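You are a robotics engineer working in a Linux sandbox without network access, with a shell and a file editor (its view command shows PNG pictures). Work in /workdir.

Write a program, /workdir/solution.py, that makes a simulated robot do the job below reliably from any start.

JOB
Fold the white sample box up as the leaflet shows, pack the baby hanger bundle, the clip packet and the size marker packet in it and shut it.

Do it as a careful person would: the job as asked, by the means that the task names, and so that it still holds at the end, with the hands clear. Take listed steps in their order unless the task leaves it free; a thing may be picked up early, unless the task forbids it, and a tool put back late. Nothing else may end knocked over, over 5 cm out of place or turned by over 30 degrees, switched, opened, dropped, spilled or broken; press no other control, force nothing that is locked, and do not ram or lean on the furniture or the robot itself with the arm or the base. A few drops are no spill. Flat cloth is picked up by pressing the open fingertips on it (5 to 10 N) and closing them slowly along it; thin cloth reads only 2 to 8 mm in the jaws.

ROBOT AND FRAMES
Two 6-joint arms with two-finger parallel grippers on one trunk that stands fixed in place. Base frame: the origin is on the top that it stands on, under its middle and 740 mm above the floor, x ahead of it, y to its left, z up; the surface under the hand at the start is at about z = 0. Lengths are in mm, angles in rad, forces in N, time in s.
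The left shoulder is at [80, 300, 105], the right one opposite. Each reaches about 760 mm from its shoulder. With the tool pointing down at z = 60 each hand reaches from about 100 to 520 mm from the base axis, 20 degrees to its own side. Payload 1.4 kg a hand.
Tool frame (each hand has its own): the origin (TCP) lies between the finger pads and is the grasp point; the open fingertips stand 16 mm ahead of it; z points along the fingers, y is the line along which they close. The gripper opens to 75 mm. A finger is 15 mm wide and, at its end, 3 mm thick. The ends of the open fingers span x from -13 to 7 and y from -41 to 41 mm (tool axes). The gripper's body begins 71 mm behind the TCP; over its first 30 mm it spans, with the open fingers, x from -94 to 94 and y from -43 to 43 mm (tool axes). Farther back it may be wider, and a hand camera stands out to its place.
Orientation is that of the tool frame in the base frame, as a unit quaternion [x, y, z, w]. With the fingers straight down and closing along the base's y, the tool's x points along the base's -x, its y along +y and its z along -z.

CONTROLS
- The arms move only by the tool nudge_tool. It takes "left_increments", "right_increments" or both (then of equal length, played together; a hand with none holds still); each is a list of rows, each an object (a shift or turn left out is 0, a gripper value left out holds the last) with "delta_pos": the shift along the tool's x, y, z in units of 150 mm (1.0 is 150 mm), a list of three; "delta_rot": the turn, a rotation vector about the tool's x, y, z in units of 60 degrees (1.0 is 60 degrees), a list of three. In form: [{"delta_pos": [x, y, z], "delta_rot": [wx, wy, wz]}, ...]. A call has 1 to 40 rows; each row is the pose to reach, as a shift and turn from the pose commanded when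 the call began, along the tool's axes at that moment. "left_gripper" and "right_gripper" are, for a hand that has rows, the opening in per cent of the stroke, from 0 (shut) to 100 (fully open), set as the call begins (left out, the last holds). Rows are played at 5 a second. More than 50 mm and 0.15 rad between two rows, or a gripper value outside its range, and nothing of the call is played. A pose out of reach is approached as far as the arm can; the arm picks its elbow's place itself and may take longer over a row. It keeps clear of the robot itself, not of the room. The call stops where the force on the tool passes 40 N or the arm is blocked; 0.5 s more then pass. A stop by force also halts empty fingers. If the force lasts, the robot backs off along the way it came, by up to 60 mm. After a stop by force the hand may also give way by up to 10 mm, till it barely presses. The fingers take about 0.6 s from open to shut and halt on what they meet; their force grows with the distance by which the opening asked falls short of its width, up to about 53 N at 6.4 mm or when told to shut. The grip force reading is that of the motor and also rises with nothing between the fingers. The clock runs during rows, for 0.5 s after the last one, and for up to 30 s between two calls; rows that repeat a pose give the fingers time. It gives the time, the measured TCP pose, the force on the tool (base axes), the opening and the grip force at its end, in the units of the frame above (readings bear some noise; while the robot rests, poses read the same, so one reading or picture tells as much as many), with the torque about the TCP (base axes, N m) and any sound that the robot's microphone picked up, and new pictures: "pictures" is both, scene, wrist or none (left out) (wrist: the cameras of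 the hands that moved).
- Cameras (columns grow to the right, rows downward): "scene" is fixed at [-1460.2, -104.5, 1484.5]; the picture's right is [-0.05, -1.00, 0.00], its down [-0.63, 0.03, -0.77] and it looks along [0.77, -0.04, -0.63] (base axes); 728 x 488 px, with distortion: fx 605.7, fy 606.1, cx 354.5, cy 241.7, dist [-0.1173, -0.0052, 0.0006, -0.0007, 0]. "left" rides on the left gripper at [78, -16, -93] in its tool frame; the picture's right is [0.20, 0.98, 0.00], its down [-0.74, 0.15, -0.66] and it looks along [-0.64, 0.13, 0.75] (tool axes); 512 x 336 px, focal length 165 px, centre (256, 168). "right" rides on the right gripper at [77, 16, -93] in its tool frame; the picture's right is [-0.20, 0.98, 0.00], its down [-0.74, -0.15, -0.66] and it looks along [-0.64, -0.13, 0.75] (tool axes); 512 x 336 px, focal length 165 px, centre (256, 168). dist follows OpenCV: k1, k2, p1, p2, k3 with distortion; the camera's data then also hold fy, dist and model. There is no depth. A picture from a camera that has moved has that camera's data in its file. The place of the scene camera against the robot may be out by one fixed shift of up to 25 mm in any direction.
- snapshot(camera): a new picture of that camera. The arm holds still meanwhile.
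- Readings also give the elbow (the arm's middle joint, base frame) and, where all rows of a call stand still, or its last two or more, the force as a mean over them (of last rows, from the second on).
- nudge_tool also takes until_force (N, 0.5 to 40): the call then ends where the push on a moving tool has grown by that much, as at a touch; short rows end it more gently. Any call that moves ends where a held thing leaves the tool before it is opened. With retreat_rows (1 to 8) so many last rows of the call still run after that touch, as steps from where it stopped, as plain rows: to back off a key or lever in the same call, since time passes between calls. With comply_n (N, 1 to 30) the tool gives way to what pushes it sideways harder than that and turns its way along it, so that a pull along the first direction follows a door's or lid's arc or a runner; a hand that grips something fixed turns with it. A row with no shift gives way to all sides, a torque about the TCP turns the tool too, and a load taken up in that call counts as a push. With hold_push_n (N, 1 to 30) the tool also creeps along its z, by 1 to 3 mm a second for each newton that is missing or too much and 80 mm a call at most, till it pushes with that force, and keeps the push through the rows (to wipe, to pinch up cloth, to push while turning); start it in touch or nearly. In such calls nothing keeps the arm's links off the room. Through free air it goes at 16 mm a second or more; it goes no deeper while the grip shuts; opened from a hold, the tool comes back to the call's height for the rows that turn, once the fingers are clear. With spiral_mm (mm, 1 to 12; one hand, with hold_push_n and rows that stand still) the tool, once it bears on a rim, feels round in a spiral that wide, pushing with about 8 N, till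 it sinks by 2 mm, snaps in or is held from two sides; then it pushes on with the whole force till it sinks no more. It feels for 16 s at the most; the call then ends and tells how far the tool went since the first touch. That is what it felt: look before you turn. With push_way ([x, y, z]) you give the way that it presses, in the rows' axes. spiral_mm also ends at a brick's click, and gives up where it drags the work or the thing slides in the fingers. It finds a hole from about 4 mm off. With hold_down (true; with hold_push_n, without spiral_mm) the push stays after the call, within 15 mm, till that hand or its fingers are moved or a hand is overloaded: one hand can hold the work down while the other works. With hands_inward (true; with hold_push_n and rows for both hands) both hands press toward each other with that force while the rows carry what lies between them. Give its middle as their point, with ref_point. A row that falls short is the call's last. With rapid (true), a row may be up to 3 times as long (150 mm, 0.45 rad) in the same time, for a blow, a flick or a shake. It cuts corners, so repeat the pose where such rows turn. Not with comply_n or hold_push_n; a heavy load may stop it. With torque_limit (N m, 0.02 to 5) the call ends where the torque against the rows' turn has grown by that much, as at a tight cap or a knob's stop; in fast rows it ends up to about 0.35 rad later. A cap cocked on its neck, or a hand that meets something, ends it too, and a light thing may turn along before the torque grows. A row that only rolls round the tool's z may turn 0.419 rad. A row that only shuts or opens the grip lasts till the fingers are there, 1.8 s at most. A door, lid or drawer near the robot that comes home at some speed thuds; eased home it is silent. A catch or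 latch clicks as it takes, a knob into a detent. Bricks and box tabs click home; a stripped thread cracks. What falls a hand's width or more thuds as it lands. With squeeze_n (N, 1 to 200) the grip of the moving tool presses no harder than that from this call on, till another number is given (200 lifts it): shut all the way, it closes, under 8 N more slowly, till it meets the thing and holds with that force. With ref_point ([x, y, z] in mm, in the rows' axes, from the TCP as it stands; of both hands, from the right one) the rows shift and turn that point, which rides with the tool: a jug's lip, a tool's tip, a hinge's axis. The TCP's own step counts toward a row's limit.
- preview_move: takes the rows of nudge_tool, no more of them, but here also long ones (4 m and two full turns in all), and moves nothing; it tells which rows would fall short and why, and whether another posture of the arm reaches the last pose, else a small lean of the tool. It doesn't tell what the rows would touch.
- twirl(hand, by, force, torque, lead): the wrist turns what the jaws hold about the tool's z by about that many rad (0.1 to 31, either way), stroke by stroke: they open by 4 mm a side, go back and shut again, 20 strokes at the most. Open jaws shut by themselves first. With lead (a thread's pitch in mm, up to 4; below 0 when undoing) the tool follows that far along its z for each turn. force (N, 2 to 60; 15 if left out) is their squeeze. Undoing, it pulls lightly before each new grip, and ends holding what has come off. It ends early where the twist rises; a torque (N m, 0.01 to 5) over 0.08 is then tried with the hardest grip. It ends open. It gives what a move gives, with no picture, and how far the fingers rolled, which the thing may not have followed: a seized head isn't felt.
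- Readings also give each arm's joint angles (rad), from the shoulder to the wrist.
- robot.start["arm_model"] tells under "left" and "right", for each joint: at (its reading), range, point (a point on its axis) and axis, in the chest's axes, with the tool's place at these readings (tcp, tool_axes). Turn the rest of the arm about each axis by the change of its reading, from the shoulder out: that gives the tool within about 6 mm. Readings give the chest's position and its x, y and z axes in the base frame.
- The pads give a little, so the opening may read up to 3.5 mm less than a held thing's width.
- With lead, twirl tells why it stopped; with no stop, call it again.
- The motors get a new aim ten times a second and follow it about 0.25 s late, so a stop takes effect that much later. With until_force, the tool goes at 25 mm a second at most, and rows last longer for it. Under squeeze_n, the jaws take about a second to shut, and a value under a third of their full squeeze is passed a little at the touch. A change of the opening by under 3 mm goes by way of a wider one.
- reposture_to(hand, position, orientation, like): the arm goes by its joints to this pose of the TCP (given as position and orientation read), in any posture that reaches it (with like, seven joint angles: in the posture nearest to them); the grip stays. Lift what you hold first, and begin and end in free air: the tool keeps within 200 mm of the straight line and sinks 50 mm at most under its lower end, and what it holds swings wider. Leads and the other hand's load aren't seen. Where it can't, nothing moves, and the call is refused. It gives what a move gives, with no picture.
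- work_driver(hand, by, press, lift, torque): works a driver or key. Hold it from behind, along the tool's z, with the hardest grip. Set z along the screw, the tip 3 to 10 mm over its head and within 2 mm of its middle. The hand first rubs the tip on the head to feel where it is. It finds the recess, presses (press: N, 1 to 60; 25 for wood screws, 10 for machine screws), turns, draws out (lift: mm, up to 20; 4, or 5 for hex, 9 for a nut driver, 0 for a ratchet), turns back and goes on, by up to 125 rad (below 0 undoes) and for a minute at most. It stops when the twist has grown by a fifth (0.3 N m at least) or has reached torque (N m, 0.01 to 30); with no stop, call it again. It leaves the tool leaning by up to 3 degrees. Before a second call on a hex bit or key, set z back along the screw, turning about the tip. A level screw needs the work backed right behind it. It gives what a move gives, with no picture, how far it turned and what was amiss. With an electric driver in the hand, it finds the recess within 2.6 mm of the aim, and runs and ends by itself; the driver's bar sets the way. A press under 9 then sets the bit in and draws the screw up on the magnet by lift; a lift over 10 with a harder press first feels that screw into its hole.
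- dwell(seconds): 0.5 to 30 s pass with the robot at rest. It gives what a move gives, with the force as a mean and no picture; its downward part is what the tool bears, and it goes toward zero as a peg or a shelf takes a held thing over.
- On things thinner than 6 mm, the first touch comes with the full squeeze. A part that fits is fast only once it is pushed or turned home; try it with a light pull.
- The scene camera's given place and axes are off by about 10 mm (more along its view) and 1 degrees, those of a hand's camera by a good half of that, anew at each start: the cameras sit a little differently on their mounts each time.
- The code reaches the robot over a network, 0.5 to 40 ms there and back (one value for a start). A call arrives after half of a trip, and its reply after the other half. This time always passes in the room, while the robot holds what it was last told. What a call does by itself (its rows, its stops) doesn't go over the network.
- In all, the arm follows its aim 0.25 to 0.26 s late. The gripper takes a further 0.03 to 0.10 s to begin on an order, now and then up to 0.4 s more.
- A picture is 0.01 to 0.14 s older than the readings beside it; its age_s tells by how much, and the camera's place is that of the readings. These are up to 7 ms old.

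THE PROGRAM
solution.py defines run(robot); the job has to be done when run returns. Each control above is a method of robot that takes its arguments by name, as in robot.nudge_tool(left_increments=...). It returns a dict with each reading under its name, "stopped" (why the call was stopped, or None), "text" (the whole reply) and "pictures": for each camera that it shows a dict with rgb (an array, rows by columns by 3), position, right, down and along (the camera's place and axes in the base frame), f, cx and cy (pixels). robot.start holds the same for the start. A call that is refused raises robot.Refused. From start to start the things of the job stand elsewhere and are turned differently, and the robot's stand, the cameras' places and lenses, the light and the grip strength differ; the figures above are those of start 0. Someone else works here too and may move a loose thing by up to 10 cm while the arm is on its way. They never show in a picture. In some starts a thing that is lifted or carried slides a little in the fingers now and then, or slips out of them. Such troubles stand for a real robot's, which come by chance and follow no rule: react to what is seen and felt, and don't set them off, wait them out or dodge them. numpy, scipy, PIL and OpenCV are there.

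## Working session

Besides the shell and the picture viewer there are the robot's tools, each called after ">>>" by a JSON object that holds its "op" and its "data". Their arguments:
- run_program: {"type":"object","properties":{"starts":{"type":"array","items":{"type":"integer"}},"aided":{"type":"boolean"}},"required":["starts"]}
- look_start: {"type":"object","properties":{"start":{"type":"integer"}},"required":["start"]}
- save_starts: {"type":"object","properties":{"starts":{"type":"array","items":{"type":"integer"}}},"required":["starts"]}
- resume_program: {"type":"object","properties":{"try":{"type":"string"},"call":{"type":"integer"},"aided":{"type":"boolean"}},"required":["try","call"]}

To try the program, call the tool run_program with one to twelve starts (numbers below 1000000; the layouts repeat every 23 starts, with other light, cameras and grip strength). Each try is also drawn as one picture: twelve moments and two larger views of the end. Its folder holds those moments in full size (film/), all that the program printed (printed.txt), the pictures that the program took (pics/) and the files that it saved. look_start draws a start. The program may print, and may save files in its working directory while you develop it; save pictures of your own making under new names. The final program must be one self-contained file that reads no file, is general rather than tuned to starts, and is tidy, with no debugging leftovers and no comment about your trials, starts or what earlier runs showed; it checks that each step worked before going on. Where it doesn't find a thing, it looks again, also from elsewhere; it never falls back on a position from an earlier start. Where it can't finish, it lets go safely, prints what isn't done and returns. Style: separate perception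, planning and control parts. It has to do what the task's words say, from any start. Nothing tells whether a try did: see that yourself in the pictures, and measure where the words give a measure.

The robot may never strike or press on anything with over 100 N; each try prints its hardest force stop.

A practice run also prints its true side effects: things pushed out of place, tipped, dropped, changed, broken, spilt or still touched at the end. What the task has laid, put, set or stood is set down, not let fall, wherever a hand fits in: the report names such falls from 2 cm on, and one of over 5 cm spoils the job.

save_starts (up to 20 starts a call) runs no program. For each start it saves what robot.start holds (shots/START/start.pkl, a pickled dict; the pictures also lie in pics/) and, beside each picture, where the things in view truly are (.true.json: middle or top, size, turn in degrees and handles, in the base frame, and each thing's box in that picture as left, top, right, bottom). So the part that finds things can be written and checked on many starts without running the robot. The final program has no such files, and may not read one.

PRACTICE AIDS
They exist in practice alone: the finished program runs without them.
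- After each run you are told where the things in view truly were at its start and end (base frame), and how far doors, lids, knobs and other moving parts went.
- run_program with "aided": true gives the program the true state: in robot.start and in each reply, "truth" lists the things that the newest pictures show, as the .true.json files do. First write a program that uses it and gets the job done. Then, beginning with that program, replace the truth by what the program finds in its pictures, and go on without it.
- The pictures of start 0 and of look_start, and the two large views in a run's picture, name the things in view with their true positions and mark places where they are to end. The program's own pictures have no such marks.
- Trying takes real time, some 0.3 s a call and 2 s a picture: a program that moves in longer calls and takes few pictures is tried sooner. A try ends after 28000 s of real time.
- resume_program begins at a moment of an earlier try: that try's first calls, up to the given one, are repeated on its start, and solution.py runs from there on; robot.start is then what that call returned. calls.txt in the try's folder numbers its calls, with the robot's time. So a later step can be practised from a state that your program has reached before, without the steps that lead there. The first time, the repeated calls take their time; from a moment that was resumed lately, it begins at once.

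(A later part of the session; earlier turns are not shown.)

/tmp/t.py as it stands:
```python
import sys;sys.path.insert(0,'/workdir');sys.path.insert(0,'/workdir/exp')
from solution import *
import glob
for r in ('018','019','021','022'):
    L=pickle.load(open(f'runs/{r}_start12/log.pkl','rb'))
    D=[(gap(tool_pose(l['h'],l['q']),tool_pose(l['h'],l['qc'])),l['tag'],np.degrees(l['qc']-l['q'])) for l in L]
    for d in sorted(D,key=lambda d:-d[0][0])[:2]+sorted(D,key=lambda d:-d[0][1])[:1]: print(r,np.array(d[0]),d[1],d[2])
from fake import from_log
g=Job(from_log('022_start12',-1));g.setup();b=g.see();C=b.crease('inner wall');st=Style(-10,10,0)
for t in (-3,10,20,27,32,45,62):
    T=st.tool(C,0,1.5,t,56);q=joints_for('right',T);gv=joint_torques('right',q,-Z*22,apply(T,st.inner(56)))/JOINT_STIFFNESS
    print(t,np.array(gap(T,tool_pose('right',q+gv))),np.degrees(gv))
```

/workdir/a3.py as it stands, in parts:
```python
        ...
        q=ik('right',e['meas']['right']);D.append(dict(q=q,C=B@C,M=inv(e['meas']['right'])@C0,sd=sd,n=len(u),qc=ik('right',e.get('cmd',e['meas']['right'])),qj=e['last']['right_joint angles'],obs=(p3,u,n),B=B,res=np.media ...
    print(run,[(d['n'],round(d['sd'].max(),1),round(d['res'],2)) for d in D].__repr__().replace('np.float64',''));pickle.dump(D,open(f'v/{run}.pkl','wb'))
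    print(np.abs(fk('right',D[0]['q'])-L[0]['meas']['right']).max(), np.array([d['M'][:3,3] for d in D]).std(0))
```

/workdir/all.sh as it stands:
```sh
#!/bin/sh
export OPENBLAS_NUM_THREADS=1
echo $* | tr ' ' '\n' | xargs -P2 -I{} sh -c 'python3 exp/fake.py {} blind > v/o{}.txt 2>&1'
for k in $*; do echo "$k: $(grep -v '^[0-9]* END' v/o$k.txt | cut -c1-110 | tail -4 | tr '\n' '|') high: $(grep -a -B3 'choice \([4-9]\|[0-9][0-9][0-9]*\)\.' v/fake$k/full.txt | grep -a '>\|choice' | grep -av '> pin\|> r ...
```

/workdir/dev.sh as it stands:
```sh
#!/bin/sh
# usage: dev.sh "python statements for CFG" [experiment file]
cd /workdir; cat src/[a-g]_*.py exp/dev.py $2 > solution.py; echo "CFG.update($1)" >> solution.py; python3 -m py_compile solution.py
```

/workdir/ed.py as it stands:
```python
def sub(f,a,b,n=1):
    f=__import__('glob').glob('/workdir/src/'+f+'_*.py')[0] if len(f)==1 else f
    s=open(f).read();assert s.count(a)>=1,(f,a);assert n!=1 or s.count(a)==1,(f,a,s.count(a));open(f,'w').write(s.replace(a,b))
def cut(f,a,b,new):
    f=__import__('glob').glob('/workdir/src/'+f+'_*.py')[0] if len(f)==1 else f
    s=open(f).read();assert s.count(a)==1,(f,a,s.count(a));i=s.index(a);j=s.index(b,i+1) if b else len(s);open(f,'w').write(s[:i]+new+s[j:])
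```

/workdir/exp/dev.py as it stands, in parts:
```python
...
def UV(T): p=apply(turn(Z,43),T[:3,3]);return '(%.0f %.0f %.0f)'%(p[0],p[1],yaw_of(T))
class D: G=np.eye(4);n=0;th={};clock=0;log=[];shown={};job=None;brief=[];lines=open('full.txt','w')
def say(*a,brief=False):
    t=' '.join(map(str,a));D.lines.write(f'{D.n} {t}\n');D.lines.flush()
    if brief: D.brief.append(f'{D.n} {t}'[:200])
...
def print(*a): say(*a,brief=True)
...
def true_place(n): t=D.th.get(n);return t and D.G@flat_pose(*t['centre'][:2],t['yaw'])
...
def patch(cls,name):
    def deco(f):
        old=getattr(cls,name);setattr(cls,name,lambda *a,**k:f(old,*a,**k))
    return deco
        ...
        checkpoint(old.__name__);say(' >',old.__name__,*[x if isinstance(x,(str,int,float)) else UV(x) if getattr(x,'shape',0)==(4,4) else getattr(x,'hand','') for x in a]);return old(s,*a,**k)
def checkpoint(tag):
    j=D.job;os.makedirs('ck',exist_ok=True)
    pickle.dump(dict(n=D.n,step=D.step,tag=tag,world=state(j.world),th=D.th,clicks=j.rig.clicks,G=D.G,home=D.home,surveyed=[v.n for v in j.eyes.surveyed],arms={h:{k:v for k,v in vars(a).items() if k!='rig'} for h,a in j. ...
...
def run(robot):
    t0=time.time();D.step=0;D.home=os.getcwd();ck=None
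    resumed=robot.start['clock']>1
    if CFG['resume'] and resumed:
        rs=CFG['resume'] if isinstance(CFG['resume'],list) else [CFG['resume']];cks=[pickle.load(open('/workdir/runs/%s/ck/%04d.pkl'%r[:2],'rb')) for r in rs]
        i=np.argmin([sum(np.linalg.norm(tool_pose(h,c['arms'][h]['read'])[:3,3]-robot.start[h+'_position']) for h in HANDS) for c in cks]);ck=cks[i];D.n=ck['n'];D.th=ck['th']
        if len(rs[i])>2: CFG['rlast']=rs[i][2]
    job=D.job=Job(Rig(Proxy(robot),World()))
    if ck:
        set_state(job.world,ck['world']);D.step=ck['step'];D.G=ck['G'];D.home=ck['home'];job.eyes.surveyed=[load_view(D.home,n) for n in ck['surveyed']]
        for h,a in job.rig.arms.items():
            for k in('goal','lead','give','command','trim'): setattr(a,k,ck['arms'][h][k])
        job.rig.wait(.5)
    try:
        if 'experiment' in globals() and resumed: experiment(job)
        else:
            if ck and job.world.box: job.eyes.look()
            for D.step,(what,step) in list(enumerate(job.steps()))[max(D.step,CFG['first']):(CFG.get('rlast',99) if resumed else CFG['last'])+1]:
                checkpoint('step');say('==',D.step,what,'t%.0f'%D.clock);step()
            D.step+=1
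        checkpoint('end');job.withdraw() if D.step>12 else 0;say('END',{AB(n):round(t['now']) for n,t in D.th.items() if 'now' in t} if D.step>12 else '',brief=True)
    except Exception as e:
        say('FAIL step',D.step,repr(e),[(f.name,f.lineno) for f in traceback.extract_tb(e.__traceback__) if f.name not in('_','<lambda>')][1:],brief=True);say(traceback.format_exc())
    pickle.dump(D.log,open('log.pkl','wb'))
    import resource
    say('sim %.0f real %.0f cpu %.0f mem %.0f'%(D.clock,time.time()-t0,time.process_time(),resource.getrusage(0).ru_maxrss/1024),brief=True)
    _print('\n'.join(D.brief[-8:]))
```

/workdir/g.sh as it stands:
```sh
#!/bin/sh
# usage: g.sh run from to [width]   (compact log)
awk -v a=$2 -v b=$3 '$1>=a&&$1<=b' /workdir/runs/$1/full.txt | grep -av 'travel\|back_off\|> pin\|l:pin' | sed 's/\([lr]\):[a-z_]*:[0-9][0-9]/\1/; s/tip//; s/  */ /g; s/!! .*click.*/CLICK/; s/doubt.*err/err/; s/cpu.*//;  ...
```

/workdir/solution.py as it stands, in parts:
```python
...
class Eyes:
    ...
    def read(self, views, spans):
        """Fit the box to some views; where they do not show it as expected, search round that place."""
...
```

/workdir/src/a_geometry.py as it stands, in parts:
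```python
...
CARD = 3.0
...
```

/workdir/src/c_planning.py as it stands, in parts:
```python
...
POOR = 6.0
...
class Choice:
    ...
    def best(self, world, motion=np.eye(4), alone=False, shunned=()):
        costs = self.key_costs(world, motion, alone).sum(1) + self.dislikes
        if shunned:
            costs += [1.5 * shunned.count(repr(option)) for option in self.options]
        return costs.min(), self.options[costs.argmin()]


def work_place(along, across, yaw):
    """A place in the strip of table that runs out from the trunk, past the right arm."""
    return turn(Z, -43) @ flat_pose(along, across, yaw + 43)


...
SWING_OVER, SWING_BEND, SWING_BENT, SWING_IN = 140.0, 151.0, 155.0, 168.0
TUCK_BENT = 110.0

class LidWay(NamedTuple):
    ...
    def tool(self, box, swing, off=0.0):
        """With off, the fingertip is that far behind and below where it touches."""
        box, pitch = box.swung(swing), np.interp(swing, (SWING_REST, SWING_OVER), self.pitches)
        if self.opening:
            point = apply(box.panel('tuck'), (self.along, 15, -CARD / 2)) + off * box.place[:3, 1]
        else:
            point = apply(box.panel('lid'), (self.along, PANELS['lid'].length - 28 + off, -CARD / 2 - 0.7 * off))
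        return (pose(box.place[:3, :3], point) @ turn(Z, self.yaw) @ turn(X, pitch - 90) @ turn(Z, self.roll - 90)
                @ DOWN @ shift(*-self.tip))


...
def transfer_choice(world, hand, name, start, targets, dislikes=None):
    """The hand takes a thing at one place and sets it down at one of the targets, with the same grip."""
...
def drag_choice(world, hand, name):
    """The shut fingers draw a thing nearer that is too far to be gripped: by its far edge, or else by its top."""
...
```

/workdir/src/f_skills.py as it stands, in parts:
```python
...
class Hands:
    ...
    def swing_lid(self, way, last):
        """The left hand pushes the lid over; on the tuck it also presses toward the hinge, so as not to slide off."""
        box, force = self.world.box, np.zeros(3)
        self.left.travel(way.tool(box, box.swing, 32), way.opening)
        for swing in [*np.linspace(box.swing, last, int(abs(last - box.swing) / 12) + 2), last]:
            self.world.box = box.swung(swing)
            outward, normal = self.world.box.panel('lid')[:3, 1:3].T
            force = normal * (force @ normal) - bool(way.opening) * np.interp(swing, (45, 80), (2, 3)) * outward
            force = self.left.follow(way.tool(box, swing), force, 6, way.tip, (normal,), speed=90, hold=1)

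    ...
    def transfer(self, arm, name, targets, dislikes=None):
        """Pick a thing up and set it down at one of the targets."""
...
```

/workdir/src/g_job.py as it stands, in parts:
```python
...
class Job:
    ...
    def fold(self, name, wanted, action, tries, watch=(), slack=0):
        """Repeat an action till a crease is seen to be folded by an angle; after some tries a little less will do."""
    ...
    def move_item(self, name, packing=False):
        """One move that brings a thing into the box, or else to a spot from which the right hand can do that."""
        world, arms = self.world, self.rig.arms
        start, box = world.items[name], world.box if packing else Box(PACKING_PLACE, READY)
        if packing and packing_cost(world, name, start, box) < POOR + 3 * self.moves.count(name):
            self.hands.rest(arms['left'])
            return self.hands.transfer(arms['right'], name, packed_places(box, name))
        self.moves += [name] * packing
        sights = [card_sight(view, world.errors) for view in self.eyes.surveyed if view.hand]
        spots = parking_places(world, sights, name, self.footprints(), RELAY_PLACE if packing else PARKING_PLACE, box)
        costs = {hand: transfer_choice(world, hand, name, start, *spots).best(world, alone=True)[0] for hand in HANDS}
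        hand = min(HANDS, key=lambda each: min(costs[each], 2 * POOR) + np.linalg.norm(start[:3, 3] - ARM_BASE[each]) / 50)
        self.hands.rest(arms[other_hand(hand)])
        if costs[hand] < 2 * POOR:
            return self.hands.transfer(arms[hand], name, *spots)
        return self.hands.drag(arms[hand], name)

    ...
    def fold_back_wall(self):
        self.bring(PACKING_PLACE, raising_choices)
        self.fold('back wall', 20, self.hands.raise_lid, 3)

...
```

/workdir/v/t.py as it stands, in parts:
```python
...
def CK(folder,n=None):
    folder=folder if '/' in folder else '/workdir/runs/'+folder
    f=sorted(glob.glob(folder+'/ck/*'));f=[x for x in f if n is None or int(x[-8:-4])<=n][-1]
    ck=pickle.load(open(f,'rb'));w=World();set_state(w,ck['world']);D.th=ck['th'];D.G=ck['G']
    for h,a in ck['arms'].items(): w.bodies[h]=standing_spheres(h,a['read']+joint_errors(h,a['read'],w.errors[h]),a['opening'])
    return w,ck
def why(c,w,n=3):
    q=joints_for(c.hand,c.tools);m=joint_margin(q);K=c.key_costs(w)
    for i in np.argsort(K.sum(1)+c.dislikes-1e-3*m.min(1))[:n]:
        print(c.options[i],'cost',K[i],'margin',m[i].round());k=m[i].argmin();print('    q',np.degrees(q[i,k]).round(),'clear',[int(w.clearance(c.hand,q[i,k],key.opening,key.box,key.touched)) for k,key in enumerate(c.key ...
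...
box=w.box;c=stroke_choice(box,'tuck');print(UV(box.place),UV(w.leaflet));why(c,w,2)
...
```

>>> {"op": "resume_program", "data": {"try": "068_start20", "call": 845, "aided": true}}

```text
start 20: the program ran to its end; ended at 1587 s after 15 calls; force stops 0; side effects: none; picture: runs/069_start20/film.png
truly, at the start (base frame, mm): white sample box middle [286.0, -379.0, 2.0], turned 41.0 degrees; baby hanger bundle middle [139.0, 132.0, 8.0], turned -159.0 degrees; white sample box inside top [285.0, -378.0, 3.0], turned 41.0 degrees; clip packet middle [374.0, 86.0, 9.0], turned -149.0 degrees; size marker packet middle [676.0, -612.0, 9.0], turned -82.0 degrees; white sample box right side middle [392.0, -287.0, 2.0], turned to 0.0 degrees (shut 90.0, open 0.0); white sample box right front ear middle [469.0, -376.0, 2.0], turned to -0.0 degrees (shut 90.0, open 0.0); white sample box right back ear middle [315.0, -198.0, 2.0], turned to 0.0 degrees (shut 90.0, open 0.0); white sample box front wall middle [365.0, -470.0, 2.0], turned to -0.0 degrees (shut 90.0, open 0.0); white sample box back wall middle [207.0, -288.0, 2.0], turned to -0.0 degrees (shut 90.0, open 0.0); white sample box wall top middle [386.0, -495.0, 2.0], turned to -0.0 degrees (shut 90.0, open 0.0); leaflet middle [603.0, -158.0, 133.0], turned -29.0 degrees; white sample box inner wall middle [407.0, -519.0, 2.0], turned to -0.0 degrees (shut 90.0, open 0.0); white sample box right lid wing middle [227.0, -112.0, 2.0], turned to 0.0 degrees (shut 90.0, open 0.0); white sample box left side middle [179.0, -471.0, 2.0], turned to 0.0 degrees (shut 90.0, open 0.0); white sample box lid middle [131.0, -200.0, 2.0], turned to 0.0 degrees (shut 90.0, open 0.0)
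truly, at the end (base frame, mm): white sample box middle [309.0, -416.0, 2.0], turned 36.0 degrees; baby hanger bundle middle [139.0, 132.0, 8.0], turned -159.0 degrees; white sample box inside top [308.0, -415.0, 3.0], turned 36.0 degrees; clip packet middle [374.0, 86.0, 9.0], turned -149.0 degrees; size marker packet middle [525.0, -561.0, 9.0], turned -79.0 degrees; white sample box right side middle [408.0, -345.0, 29.0], turned to 70.8 degrees (shut 90.0, open 0.0); white sample box right back ear middle [343.0, -247.0, 27.0], turned to -10.3 degrees (shut 90.0, open 0.0); white sample box back wall middle [239.0, -318.0, 2.0], turned to 0.0 degrees (shut 90.0, open 0.0); white sample box left side middle [215.0, -484.0, 30.0], turned to 80.6 degrees (shut 90.0, open 0.0); white sample box right front ear middle [480.0, -438.0, 27.0], turned to -10.2 degrees (shut 90.0, open 0.0); white sample box left back ear middle [144.0, -390.0, 30.0], turned to -5.1 degrees (shut 90.0, open 0.0); white sample box front wall middle [380.0, -514.0, 2.0], turned to 0.6 degrees (shut 90.0, open 0.0); white sample box lid middle [171.0, -224.0, 2.0], turned to 0.0 degrees (shut 90.0, open 0.0); white sample box right lid wing middle [274.0, -146.0, 2.0], turned to 0.4 degrees (shut 90.0, open 0.0); white sample box wall top middle [399.0, -540.0, 2.0], turned to 0.1 degrees (shut 90.0, open 0.0); white sample box left front ear middle [278.0, -583.0, 29.0], turned to -12.5 degrees (shut 90.0, open 0.0)
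truly, parts that move: white sample box right side turns from 90 (shut) to 0 (open) degrees: 0 at the start, 0 to 148.6 on the way, 70.8 at the end; white sample box right front ear turns from 90 (shut) to 0 (open) degrees: -0 at the start, -29.9 to 0.1 on the way, -10.2 at the end; white sample box right back ear turns from 90 (shut) to 0 (open) degrees: 0 at the start, -30.3 to 0.1 on the way, -10.3 at the end; white sample box front wall turns from 90 (shut) to 0 (open) degrees: -0 at the start, -3.1 to 0.8 on the way, 0.6 at the end; white sample box back wall turns from 90 (shut) to 0 (open) degrees: -0 at the start, -1.5 to 0.4 on the way, 0 at the end; white sample box wall top turns from 90 (shut) to 0 (open) degrees: -0 at the start, -5.5 to 10.7 on the way, 0.1 at the end; white sample box inner wall turns from 90 (shut) to 0 (open) degrees: -0 at the start, -0 to 53.5 on the way, 18.3 at the end; white sample box right lid wing turns from 90 (shut) to 0 (open) degrees: 0 at the start, 0 to 0.4 on the way, 0.4 at the end
860 FAIL step 10 Failure('the box is not to be seen') [('look', 2201)]
860 sim 1587 real 44 cpu 15 mem 227
```

```bash
cd /workdir; ls runs/069_start20 runs/069_start20/film | head -40; wc -l runs/069_start20/calls.txt; diff <(head -845 runs/068_start20/calls.txt) <(head -845 runs/069_start20/calls.txt) | head -12; grep -a "==" runs/068_start20/full.txt; head -c 600 runs/069_start20/printed.txt
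```

```text
runs/069_start20:
calls.txt
film
film.png
full.txt
log.pkl
pics
printed.txt
solution.py
views

runs/069_start20/film:
00_0s.png
01_54s.png
02_99s.png
03_190s.png
04_267s.png
05_370s.png
06_518s.png
07_734s.png
08_958s.png
09_1185s.png
10_1391s.png
11_1587s.png
860 runs/069_start20/calls.txt
9c9
< 9 10.6 s dwell
---
> 9 10.5 s dwell
16,18c16,18
< 16 28.6 s snapshot
< 17 30.6 s nudge_tool
< 18 31.6 s dwell
---
> 16 28.5 s snapshot
> 17 30.5 s nudge_tool
> 18 31.5 s dwell
1 == 0 find the box and the things t1
74 == 1 make room for the box t140
74 == 2 fold the sides up t140
266 == 3 crease the inner wall t472
338 == 4 fold the front ears in t621
408 == 5 fold the front wall up t758
449 == 6 roll the inner wall over t830
493 == 7 fold the back ears in t906
585 == 8 fold the wings t1096
772 == 9 fold the tuck t1441
835 == 10 fold the back wall up t1544
    checkpoint('step');say('==',D.step,what,'t%.0f'%D.clock);step()
860 FAIL step 10 Failure('the box is not to be seen') [('look', 2201)]
860 sim 1587 real 44 cpu 15 mem 227
```

```bash
cd /workdir
tail -qn1 runs/068_start*/full.txt | tr '\n' '|'; nproc; grep -ah "trying again" runs/068_start*/full.txt | sed 's/^[0-9]* //; s/in row [0-9]*//' | cut -c1-110 | sort | uniq -c | sort -rn; for s in 1 3 4 6 15 20; do grep -a "> " runs/068_start$s/full.txt | awk '{print $3}' | sort | uniq -c | awk '{printf "%s:%s ",$2,$1} END{print ""}'; done
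```

```text
560 sim 991 real 1913 cpu 153 mem 244|976 sim 1810 real 3158 cpu 274 mem 248|366 sim 560 real 961 cpu 86 mem 244|929 sim 1665 real 2808 cpu 254 mem 251|1184 sim 2053 real 3387 cpu 269 mem 246|696 sim 1289 real 2363 cpu 173 mem 244|926 sim 1708 real 2907 cpu 269 mem 248|961 sim 1799 real 3010 cpu 295 mem 247|1188 sim 2063 real 3400 cpu 287 mem 249|1121 sim 1994 real 3260 cpu 269 mem 250|73 sim 145 real 282 cpu 34 mem 176|881 sim 1525 real 2637 cpu 236 mem 244|2
      9 trying again, as a move fell short
      3 trying again, as the size marker packet is not in the hand
      3 trying again, as a move was stopped  (right hand): the held thing left the tool; the commanded pose is now the
      1 trying again, as the right hand cannot reach where it is needed
      1 trying again, as the box is not where it was
      1 trying again, as a move was stopped  (right hand): the force on the tool passed its limit at 40 N (the reading
      1 trying again, as a move was stopped  (left hand): the force on the tool passed its limit at 40 N (the readings
bend_ear:8 bend_side:2 bend_wing:2 break_front:1 drag:1 pin:11 press_wall_top:1 raise_front:1 raise_lid:3 rest:11 roll_inner_wall:1 slide:6 stroke:13 swing_lid:3 transfer:1 
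back_off:3 bend_ear:8 bend_side:2 bend_wing:2 break_front:1 drag:1 pin:15 press_wall_top:1 raise_front:1 raise_lid:3 rest:11 roll_inner_wall:2 slide:5 stroke:16 swing_lid:3 transfer:2 
back_off:2 bend_ear:10 bend_side:2 bend_wing:3 break_front:1 pin:14 press_wall_top:1 raise_front:1 raise_lid:3 rest:10 roll_inner_wall:1 slide:6 stroke:17 swing_lid:3 transfer:1 
back_off:8 bend_ear:8 bend_side:2 bend_wing:2 break_front:1 pin:14 press_wall_top:1 raise_front:1 raise_lid:3 rest:13 roll_inner_wall:1 slide:6 stroke:16 swing_lid:3 transfer:4 
bend_ear:8 bend_side:2 bend_wing:2 break_front:1 pin:16 press_wall_top:1 raise_front:1 raise_lid:3 rest:9 roll_inner_wall:1 slide:5 stroke:21 swing_lid:3 transfer:1 
bend_ear:8 bend_side:2 bend_wing:3 break_front:1 drag:1 pin:12 press_wall_top:1 raise_front:1 raise_lid:3 rest:10 roll_inner_wall:1 slide:5 stroke:14 swing_lid:3 transfer:1 
```

```bash
cd /workdir && grep -aH "trying again" runs/068_start*/full.txt | grep -av "fell short" | cut -c6-90; n=$(grep -a -m1 "> transfer" runs/068_start6/full.txt | cut -d' ' -f1); awk -v a=$n '$1>=a&&$1<=a+60' runs/068_start6/full.txt | grep -av "back_off\|> rest" | sed 's/\([lr]\):[a-z_]*:[0-9][0-9]/\1/; s/tip//; s/  */ /g' | cut -c1-110 | head -50
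```

```text
068_start13/full.txt:831 trying again, as a move was stopped in row 2 (right hand): t
068_start17/full.txt:481 trying again, as a move was stopped in row 2 (right hand): t
068_start3/full.txt:429 trying again, as a move was stopped in row 2 (right hand): th
068_start3/full.txt:569 trying again, as the right hand cannot reach where it is need
068_start4/full.txt:368 trying again, as a move was stopped in row 2 (left hand): the
068_start6/full.txt:614 trying again, as the size marker packet is not in the hand
068_start6/full.txt:621 trying again, as the size marker packet is not in the hand
068_start6/full.txt:628 trying again, as the size marker packet is not in the hand
068_start6/full.txt:646 trying again, as the box is not where it was
068_start9/full.txt:430 trying again, as a move was stopped in row 2 (right hand): th
609 l15 [466 593 131] e[2 -1 2]1d F[1 -1 3] g75.1 
609 == 8 fold the wings t1170
609 choice 2000.0 (Style(along=0, lean=0, flip=0), 8)
609 choice 11.3 (Style(along=0, lean=-38, flip=0), 5)
609 > transfer right size marker packet 
609 choice 11.3 (Style(along=0, lean=-38, flip=0), 5)
610 r15 [186 -189 82] e[-4 0 2]1d F[-5 8 -2] g67.9 
612 check size marker packet (752 143 6) err(1.7 -3.8 0.8)
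613 r98 [197 -195 35] e[1 -1 32]2d F[4 -4 15] g67.9 
614 r99 [197 -195 36] e[1 -2 33]2d F[2 -1 13] g0.4 
614 trying again, as the size marker packet is not in the hand
616 choice 2000.0 (Style(along=0, lean=0, flip=0), 8)
616 choice 10.5 (Style(along=0, lean=-38, flip=0), 5)
616 > transfer right size marker packet 
616 choice 10.5 (Style(along=0, lean=-38, flip=0), 5)
617 r15 [206 -200 87] e[3 0 7]1d F[-6 10 -3] g68.1 
619 check size marker packet (750 145 4) err(1.7 -1.0 -1.3)
620 r98 [200 -200 32] e[-5 -2 29]1d F[-1 -1 15] g68.1 
621 r99 [200 -201 32] e[-5 -2 29]2d F[-2 -1 14] g0.1 
621 trying again, as the size marker packet is not in the hand
623 choice 2000.0 (Style(along=0, lean=0, flip=0), 8)
623 choice 11.1 (Style(along=0, lean=-38, flip=0), 5)
623 > transfer right size marker packet 
623 choice 11.1 (Style(along=0, lean=-38, flip=0), 5)
624 r15 [213 -211 81] e[0 -1 1]0d F[-6 9 -3] g67.7 
626 check size marker packet (750 145 4) err(1.7 -1.0 -1.3)
627 r98 [211 -209 29] e[-2 1 26]1d F[3 -5 15] g67.7 
628 r99 [211 -209 29] e[-2 0 26]1d F[1 -5 14] g0.4 
628 trying again, as the size marker packet is not in the hand
630 choice 2000.0 (Style(along=0, lean=0, flip=0), 8)
630 choice 11.1 (Style(along=0, lean=-38, flip=0), 5)
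630 > transfer right size marker packet 
630 choice 11.1 (Style(along=0, lean=-38, flip=0), 5)
631 r15 [220 -219 80] e[-1 0 0]0d F[-6 9 -3] g67.3 
633 check size marker packet (749 145 6) err(1.5 -1.0 0.3)
634 r98 [219 -219 10] e[0 -1 8]0d F[1 -3 10] g67.3 
635 r99 [222 -223 10] e[2 -4 7]1d F[0 1 5] g39.1 
636 r06 [222 -222 90] e[2 -4 9]2d F[-6 9 -1] g39.1 
637 r15 [154 552 72] e[1 -2 -7]2d F[-5 -3 -1] g39.2 
638 r12 [153 556 10] e[0 1 8]1d F[0 -2 7] g39.2 
639 r13 [149 555 11] e[-4 0 8]1d F[0 -2 10] g51.9 
640 r14 [154 557 78] e[1 2 -3]1d F[0 0 -3] g51.9 
641 r15 [153 556 78] e[0 1 -2]1d F[1 1 -2] g74.9 
643 check size marker packet (-23 123 152) err(1.2 -0.9 2.4)
643 > slide (700 -85 50)
644 r15 [-86 -27 84] e[3 1 -2]1d F[1 -4 2] g35.8 
646 trying again, as the box is not where it was
650 read [650] agree 0.85/134 doubt x0.9 y1.1 w0.2 err(0.3 -1.6 -0.9) wt84+5 iw95-6 cpu0.2
651 r15 [4 -44 76] e[1 0 2]0d F[0 0 2] g75.0 
653 read [650, 653] agree 0.85/246 doubt x0.6 y0.7 w0.1 err(-0.1 -0.8 -0.6) wt84+5 iw95-6 cpu0.3
```

```bash
cd /workdir && cat v/h.py - > v/t.py <<'E'
w,ck=CK('068_start6',609);n='size marker packet'
print(UV(w.box.place),UV(w.leaflet),UV(true_place('leaflet')),UV(w.items[n]))
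why(transfer_choice(w,'right',n,w.items[n],[work_place(150,225,y) for y in range(0,360,60)]),w,2)
c=drag_choice(w,'right',n);print(c.best(w))
E
OPENBLAS_NUM_THREADS=1 python3 v/t.py | sed 's/np.float64//g'; ./g.sh 068_start3 424 432; ./g.sh 068_start3 562 572; ./g.sh 068_start4 364 370; ./g.sh 068_start9 426 431
```

```text
(548 -41 44) (413 253 -44) (409 250 -43) (748 138 2)
(Style(along=0, lean=-38, flip=0), 0) cost [ 0.  10.4  0.   0.1] margin [24. 40. 33. 49.]
    q [-13.  48.  50.  45.   9. -11.] clear [33, -24, 22, 11] own [215. 258.  45.  45.]
(Style(along=0, lean=-38, flip=0), 1) cost [ 0.  10.4  0.9  5.9] margin [24. 40. 62. 51.]
    q [-13.  48.  50.  45.   9. -11.] clear [33, -24, 2, -6] own [215. 258.  90.  90.]
((4.176541753741397), ((array([ 687.7, -407.6,    8. ]), array([-116.2,  -58.3,    0. ])), 32, -95))
424 r46 [-1 -73 52] e[0 13 2]3d F[1 -5 5] g49.7 wt=9 iw=101 lfe=95
425 r48 [-2 -77 50] e[0 0 0]0d F[1 0 2] g31.0 iw=115 lfe=90 rs=83 rfe=91
425 choice 0.2 ((45, 240), 25)
427 r48 [-2 -78 50] e[-1 -1 1]1d F[0 -1 3] g31.0 
428 r48 [-3 -79 50] e[0 0 0]0d F[1 2 3] g31.5 iw=118 rfe=90
428 choice 0.2 ((45, 240), 25)
429 trying again, as a move was stopped in row 2 (right hand): the held thing left the tool
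562 l55 [-2 308 7] e[1 -1 4]1d F[0 -2 3] g0.0 
563 l57 [-2 305 32] e[1 -4 -6]1d F[0 1 -1] g0.0 
564 == 8 fold the wings t1096
564 choice 2000.0 (S(0, 0, 0), 0)
564 choice 1.3 (S(0, -38, 0), 5)
564 > rest left
564 > transfer right size marker packet 
564 choice 1.3 (S(0, -38, 0), 5)
567 check size marker packet (835 -97 -74) err(-4.3 -3.1 -0.4)
568 r98 [3 -284 11] e[-1 5 9]0d F[3 -6 6] g67.8 
569 r99 [4 -288 11] e[0 1 9]1d F[4 -7 6] g38.7 
569 trying again, as the right hand cannot reach where it is needed
571 choice 2000.0 (S(0, 0, 0), 0)
571 choice 1000.4 (S(0, -38, 0), 0)
571 > rest left
571 > drag right size marker packet
367 r89 [-73 -113 36] e[0 1 4]0d F[-1 1 2] g63.5 
368 r90 [-67 -95 32] e[0 0 0]0d F[0 6 0] g2.3 (486 -80 47) t1 lfe=81
368 trying again, as a move was stopped in row 2 (left hand): the force on the tool passed its limit at 4
426 r46 [5 -78 58] e[1 9 0]3d F[1 -6 4] g50.0 wt=9 iw=92
427 r46 [4 -77 53] e[1 10 3]3d F[-1 -4 5] g50.0 iw=97 ls=86 lfe=92
428 r48 [4 -80 50] e[1 -2 1]1d F[-1 -6 6] g31.4 iw=112 lfe=90 rfe=91
429 r48 [5 -82 50] e[0 0 0]0d F[0 1 1] g28.9 fw=89 iw=117 rfe=90
429 choice 0.2 ((85, 240), 15)
430 trying again, as a move was stopped in row 2 (right hand): the held thing left the tool
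```

```bash
cd /workdir && python3 - <<'E'
from ed import *
sub('g',"""        if costs[hand] < 2 * POOR:
            return self.hands.transfer(arms[hand], name, *spots)
""","""        if costs[hand] < POOR or costs[hand] < min(3 * POOR, drag_choice(world, hand, name).best(world)[0]):
            return self.hands.transfer(arms[hand], name, *spots)
""")
sub('g',"self.fold('back wall', 20, self.hands.raise_lid, 3)","self.fold('back wall', 22, self.hands.raise_lid, 5, slack=6)")
sub('c',"(self.along, 15, -CARD / 2)) + off","(self.along, TUCK_TAKE, -CARD / 2)) + off")
sub('c',"TUCK_BENT = 110.0","TUCK_TAKE, TUCK_BENT = 15.0, 110.0\nINWARD = (2.0, 3.0)")
sub('f',"np.interp(swing, (45, 80), (2, 3))","np.interp(swing, (45, 80), INWARD)")
sub('exp/dev.py',"""checkpoint('step');say('==',D.step,what,'t%.0f'%D.clock);step()
""","""checkpoint('step');say('==',D.step,what,'t%.0f'%D.clock)
                try: step()
                except Failure as e:
                    if D.step not in(10,11): raise
                    say('FAIL step',D.step,repr(e),brief=True)
""")
sub('exp/dev.py',"def checkpoint(tag):","""@patch(Hands,'raise_lid')
def _(old,s):
    global TUCK_TAKE,INWARD
    D.k=getattr(D,'k',-1)+1;TUCK_TAKE,INWARD=[(15,(2,3)),(11,(3,4.5)),(15,(1,2)),(10,(4.5,5.5)),(15,(2,3))][D.k%5];say('   variant',TUCK_TAKE,INWARD);old(s)
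def checkpoint(tag):""")
sub('exp/dev.py',"D.brief[-8:]","[l[:130] for l in D.brief if 'BAD' not in l][-4:]")
E
./dev.sh "last=12"; ./all.sh 18 21
```

```text
18: 513 sim 939 real 98 cpu 95 mem 163| high: 
21: 421 LIMIT left [ 17.9 -16. ] ['transfer']|422 LIMIT left [  4.6 -20.9] ['transfer']|529 sim 972 real 103 cpu 101 mem 164| high: transfer left baby:15.1; 
```

```bash
cd /workdir && cat dev.sh && ./dev.sh "last=12" && python3 -c "import ast;ast.parse(open('solution.py').read())" && wc -l src/*.py solution.py
```

```text
#!/bin/sh
# usage: dev.sh "python statements for CFG" [experiment file]
cd /workdir; cat src/[a-g]_*.py exp/dev.py $2 > solution.py; echo "CFG.update($1)" >> solution.py; python3 -m py_compile solution.py
   409 src/a_geometry.py
   550 src/b_perception.py
   914 src/c_planning.py
   214 src/d_control.py
   163 src/e_looking.py
   432 src/f_skills.py
   235 src/g_job.py
  3066 solution.py
  5983 total
```

```bash
cd /workdir && cat src/g_job.py && ls src
```

```text
# ======================================================================================
# The job
# ======================================================================================

FRONT_PLACE = work_place(497, -85, 47)
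BACK_PLACE = work_place(520, -65, 50)
WING_PLACE = work_place(700, -85, 50)
TUCK_PLACE = work_place(600, -45, 30)
PACKING_PLACE = work_place(535, -35, 30)
CLOSING_PLACE = work_place(440, -20, 27)
PARKING_PLACE = work_place(150, 225, 0)
RELAY_PLACE = work_place(125, 140, 0)
READY = dict.fromkeys(CREASES, 90.0) | {'back wall': SWING_REST, 'lid': 0.0}


class Job:
    def __init__(self, rig):
        self.rig, self.world = rig, rig.world
        self.eyes = Eyes(rig)
        self.hands = Hands(rig, self.eyes)
        self.moves = []

    def steps(self):
        return [('find the box and the things', self.find_all), ('make room for the box', self.make_room),
                ('fold the sides up', self.fold_sides), ('crease the inner wall', self.crease_inner_wall),
                ('fold the front ears in', self.fold_front_ears), ('fold the front wall up', self.fold_front_wall),
                ('roll the inner wall over', self.lock_front), ('fold the back ears in', self.fold_back_ears),
                ('fold the wings', self.fold_wings), ('fold the tuck', self.fold_tuck),
                ('fold the back wall up', self.fold_back_wall), ('pack the things', self.pack),
                ('shut the lid', self.shut)]

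    def angle(self, name):
        return unrolled(self.world.box, name).angles[name]

    def until(self, done, action, check, tries):
        """Repeat an action, and a look at what it did, till a condition holds."""
        for _ in range(tries):
            if done():
                return
            try:
                action()
                self.hands.shunned.clear()
            except Failure as trouble:
                print(f'trying again, as {trouble}')
                self.hands.shunned.append(self.hands.chosen)
                self.hands.let_go()
            check()
        if not done():
            raise Failure(f'{tries} tries did not do it')

    def fold(self, name, wanted, action, tries, watch=(), slack=0):
        """Repeat an action till a crease is seen to be folded by an angle; after some tries a little less will do."""
        def check():
            self.eyes.look(dict.fromkeys(watch, 20) | {name: 60})

        with contextlib.suppress(Failure):
            self.until(lambda: self.angle(name) >= wanted, action, check, 2)
        self.until(lambda: self.angle(name) >= wanted - slack, action, check, tries - 2)

    def bring(self, wanted, actions):
        """Slide the box to where some actions are in reach."""
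        world = self.world
        goal = choose_place(world, world.box, wanted, actions)
        self.until(lambda: np.all(np.less(gap(world.box.place, goal), (16, 5))), lambda: self.hands.slide(goal),
                   self.eyes.look, 8)

    def find_all(self):
        self.eyes.survey()
        for name in ITEMS:
            if not self.eyes.spot(name, self.eyes.surveyed):
                self.eyes.search(name)

    def footprints(self):
        """The box as it lies and at the places where it will lie next, each with a margin."""
        box, later = self.world.box, dict.fromkeys(SIDES + FRONT, 90.0)
        if box.angles['back wall'] > 10:
            return [(box.folded({'back wall': 0.0}), 15.0)]
        if box.angles['front wall'] < 45:
            return [(box, 15.0), (Box(FRONT_PLACE), 35.0)]
        return [(box, 15.0), (Box(WING_PLACE, later), 50.0), (Box(TUCK_PLACE, later), 40.0),
                (Box(PACKING_PLACE, READY).swung(0), 65.0)]

    def move_item(self, name, packing=False):
        """One move that brings a thing into the box, or else to a spot from which the right hand can do that."""
        world, arms = self.world, self.rig.arms
        start, box = world.items[name], world.box if packing else Box(PACKING_PLACE, READY)
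        if packing and packing_cost(world, name, start, box) < POOR + 3 * self.moves.count(name):
            self.hands.rest(arms['left'])
            return self.hands.transfer(arms['right'], name, packed_places(box, name))
        self.moves += [name] * packing
        sights = [card_sight(view, world.errors) for view in self.eyes.surveyed if view.hand]
        spots = parking_places(world, sights, name, self.footprints(), RELAY_PLACE if packing else PARKING_PLACE, box)
        costs = {hand: transfer_choice(world, hand, name, start, *spots).best(world, alone=True)[0] for hand in HANDS}
        hand = min(HANDS, key=lambda each: min(costs[each], 2 * POOR) + np.linalg.norm(start[:3, 3] - ARM_BASE[each]) / 50)
        self.hands.rest(arms[other_hand(hand)])
        if costs[hand] < POOR or costs[hand] < min(3 * POOR, drag_choice(world, hand, name).best(world)[0]):
            return self.hands.transfer(arms[hand], name, *spots)
        return self.hands.drag(arms[hand], name)

    def make_room(self, fetch=False):
        """Park the things that lie in the box's way; with fetch also those that the box would cut off."""
        def clear(name):
            points = self.world.item_points(name)
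            beyond_box = apply(inverse(self.world.box.place), points)[:, 1].max() < -100
            return not (fetch and beyond_box) and all(box_distance(points, box).min() > margin - 10
                                                      for box, margin in self.footprints())

        for name in ITEMS:
            self.until(lambda: clear(name), lambda: self.move_item(name), lambda: None, 6)
        self.hands.rest(self.hands.left)

    def lift(self, name, least):
        self.fold(name, least, lambda: self.hands.stroke(name), 8, slack=4)

    def fold_sides(self):
        """Lift the sides that are in reach, so that the box can be slid by them to where the rest is in reach."""
        costs = {name: lifting_cost(self.world, self.world.box, name) for name in SIDES}
        self.lift(min(SIDES, key=costs.get), 48)
        self.bring(FRONT_PLACE, sides_choices)
        for name in sorted(SIDES, key=self.angle):
            self.lift(name, 48)
        for name in SIDES:
            self.fold(name, 84, lambda: self.hands.bend_side(name), 4, slack=2)

    def crease_inner_wall(self):
        def stroke():
            self.bring(FRONT_PLACE, front_choices)
            self.hands.stroke('inner wall')

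        self.fold('inner wall', 55, stroke, 9, slack=2)

    def pinned(self, action, *arguments):
        self.hands.pin()
        action(*arguments)

    def fold_ears(self, names):
        for name in names[::-1]:
            self.fold(name, 79, lambda: self.pinned(self.hands.bend_ear, name), 6, slack=4)

    def fold_front_ears(self):
        self.eyes.look(dict.fromkeys(FRONT_EARS, 30))
        self.fold_ears(FRONT_EARS)

    def fold_front_wall(self):
        self.fold('front wall', 12, lambda: self.pinned(self.hands.break_front), 4, ['inner wall'])
        self.fold('front wall', 38, lambda: self.pinned(self.hands.raise_front), 4, ['inner wall'], slack=4)

    def lock_front(self):
        """The tabs are heard to click home, and the front wall is then seen to stay up."""
        def roll():
            if self.angle('front wall') < 30:
                self.fold_front_wall()
            self.pinned(self.hands.roll_inner_wall)

        def check():
            clicked = self.world.box.locked
            self.eyes.look({'front wall': 60} | ({} if clicked else {'inner wall': 45}))
            if self.angle('front wall') > (68 if clicked else 82):
                self.hands.expect(LATCHED)
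                self.eyes.look()

        self.until(lambda: self.world.box.locked, roll, check, 4)

    def fold_back_ears(self):
        self.eyes.look(dict.fromkeys(BACK_EARS, 30))
        self.bring(BACK_PLACE, lambda box: ears_choices(box, BACK_EARS) + [pin_choice(box)])
        self.fold_ears(BACK_EARS)
        self.hands.rest(self.hands.left)

    def fold_wings(self):
        self.make_room(fetch=True)
        self.bring(WING_PLACE, lambda box: [choice(box, name) for name in WINGS for choice in (stroke_choice, wing_choice)])
        for name in WINGS[::-1]:
            self.lift(name, 46)
            self.fold(name, 86, lambda: self.hands.bend_wing(name), 4, slack=2)

    def fold_tuck(self):
        self.bring(TUCK_PLACE, lambda box: [stroke_choice(box, 'tuck')])
        self.lift('tuck', 55)

    def fold_back_wall(self):
        self.bring(PACKING_PLACE, raising_choices)
        self.fold('back wall', 22, self.hands.raise_lid, 5, slack=6)

    def packed(self, name, slack):
        """Whether a thing lies on the floor of the box, where it leaves room for the wings and the tuck."""
        x, y = apply(inverse(self.world.box.place), self.world.item_points(name))[:, :2].T
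        return np.abs(x).max() < 104 + slack and y.min() > -79 - slack and y.max() < 87 + slack

    def pack(self):
        for name in ITEMS:
            for slack, tries in ((7, 8), (0, 1), (7, 4)):
                with contextlib.suppress(*[Failure] * (not slack)):
                    self.until(lambda: self.packed(name, slack), lambda: self.move_item(name, True), lambda: None, tries)

    def tuck_lid_in(self):
        hands, eyes = self.hands, self.eyes
        if self.world.box.swing > SWING_REST + 20:
            hands.let_go()
            eyes.look({'back wall': 60, 'lid': 45, 'tuck': 45})
        if self.world.box.swing < 100:
            self.bring(CLOSING_PLACE, closing_choices)
        if self.world.box.swing < SWING_OVER:
            hands.push_lid()
            eyes.look({'lid': 12})
        holding = hands.straddle_hinge()
        eyes.look({'lid': 12})
        hands.tuck_in(holding)

    def shut(self):
        world, spans = self.world, {'lid': 21, 'tuck': 54}
        self.until(lambda: tuck_inside(world.box), self.tuck_lid_in, lambda: self.eyes.look(spans), 4)
        self.hands.press_lid()
        self.eyes.look({'lid': 21})
        self.until(lambda: world.box.swing > 173, self.hands.press_lid, lambda: self.eyes.look({'lid': 21}), 2)

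    def withdraw(self):
        self.hands.let_go()
        for arm in self.rig.arms.values():
            with contextlib.suppress(Failure):
                self.hands.rest(arm)


def run(robot):
    job = Job(Rig(robot, World()))
    steps = job.steps()
    for index, (_, step) in enumerate(steps):
        try:
            step()
        except Failure as trouble:
            print(f'Gave up, as {trouble}. Not done: {", ".join(what for what, _ in steps[index:])}.')
            break
    job.withdraw()
a_geometry.py
b_perception.py
c_planning.py
d_control.py
e_looking.py
f_skills.py
g_job.py
```

```bash
cd /workdir && cat all.sh && (nohup nice -n 19 ./all.sh 0 6 7 9 10 17 > /workdir/v/all_bg.txt 2>&1 &) ; sleep 1
```

```text
#!/bin/sh
export OPENBLAS_NUM_THREADS=1
echo $* | tr ' ' '\n' | xargs -P2 -I{} sh -c 'python3 exp/fake.py {} blind > v/o{}.txt 2>&1'
for k in $*; do echo "$k: $(grep -v '^[0-9]* END' v/o$k.txt | cut -c1-110 | tail -4 | tr '\n' '|') high: $(grep -a -B3 'choice \([4-9]\|[0-9][0-9][0-9]*\)\.' v/fake$k/full.txt | grep -a '>\|choice' | grep -av '> pin\|> rest' | awk '/>/{a=$3" "$4" "$5} /choice/{if ($3>=4) printf "%s:%s; ",a,$3}')"; done
```

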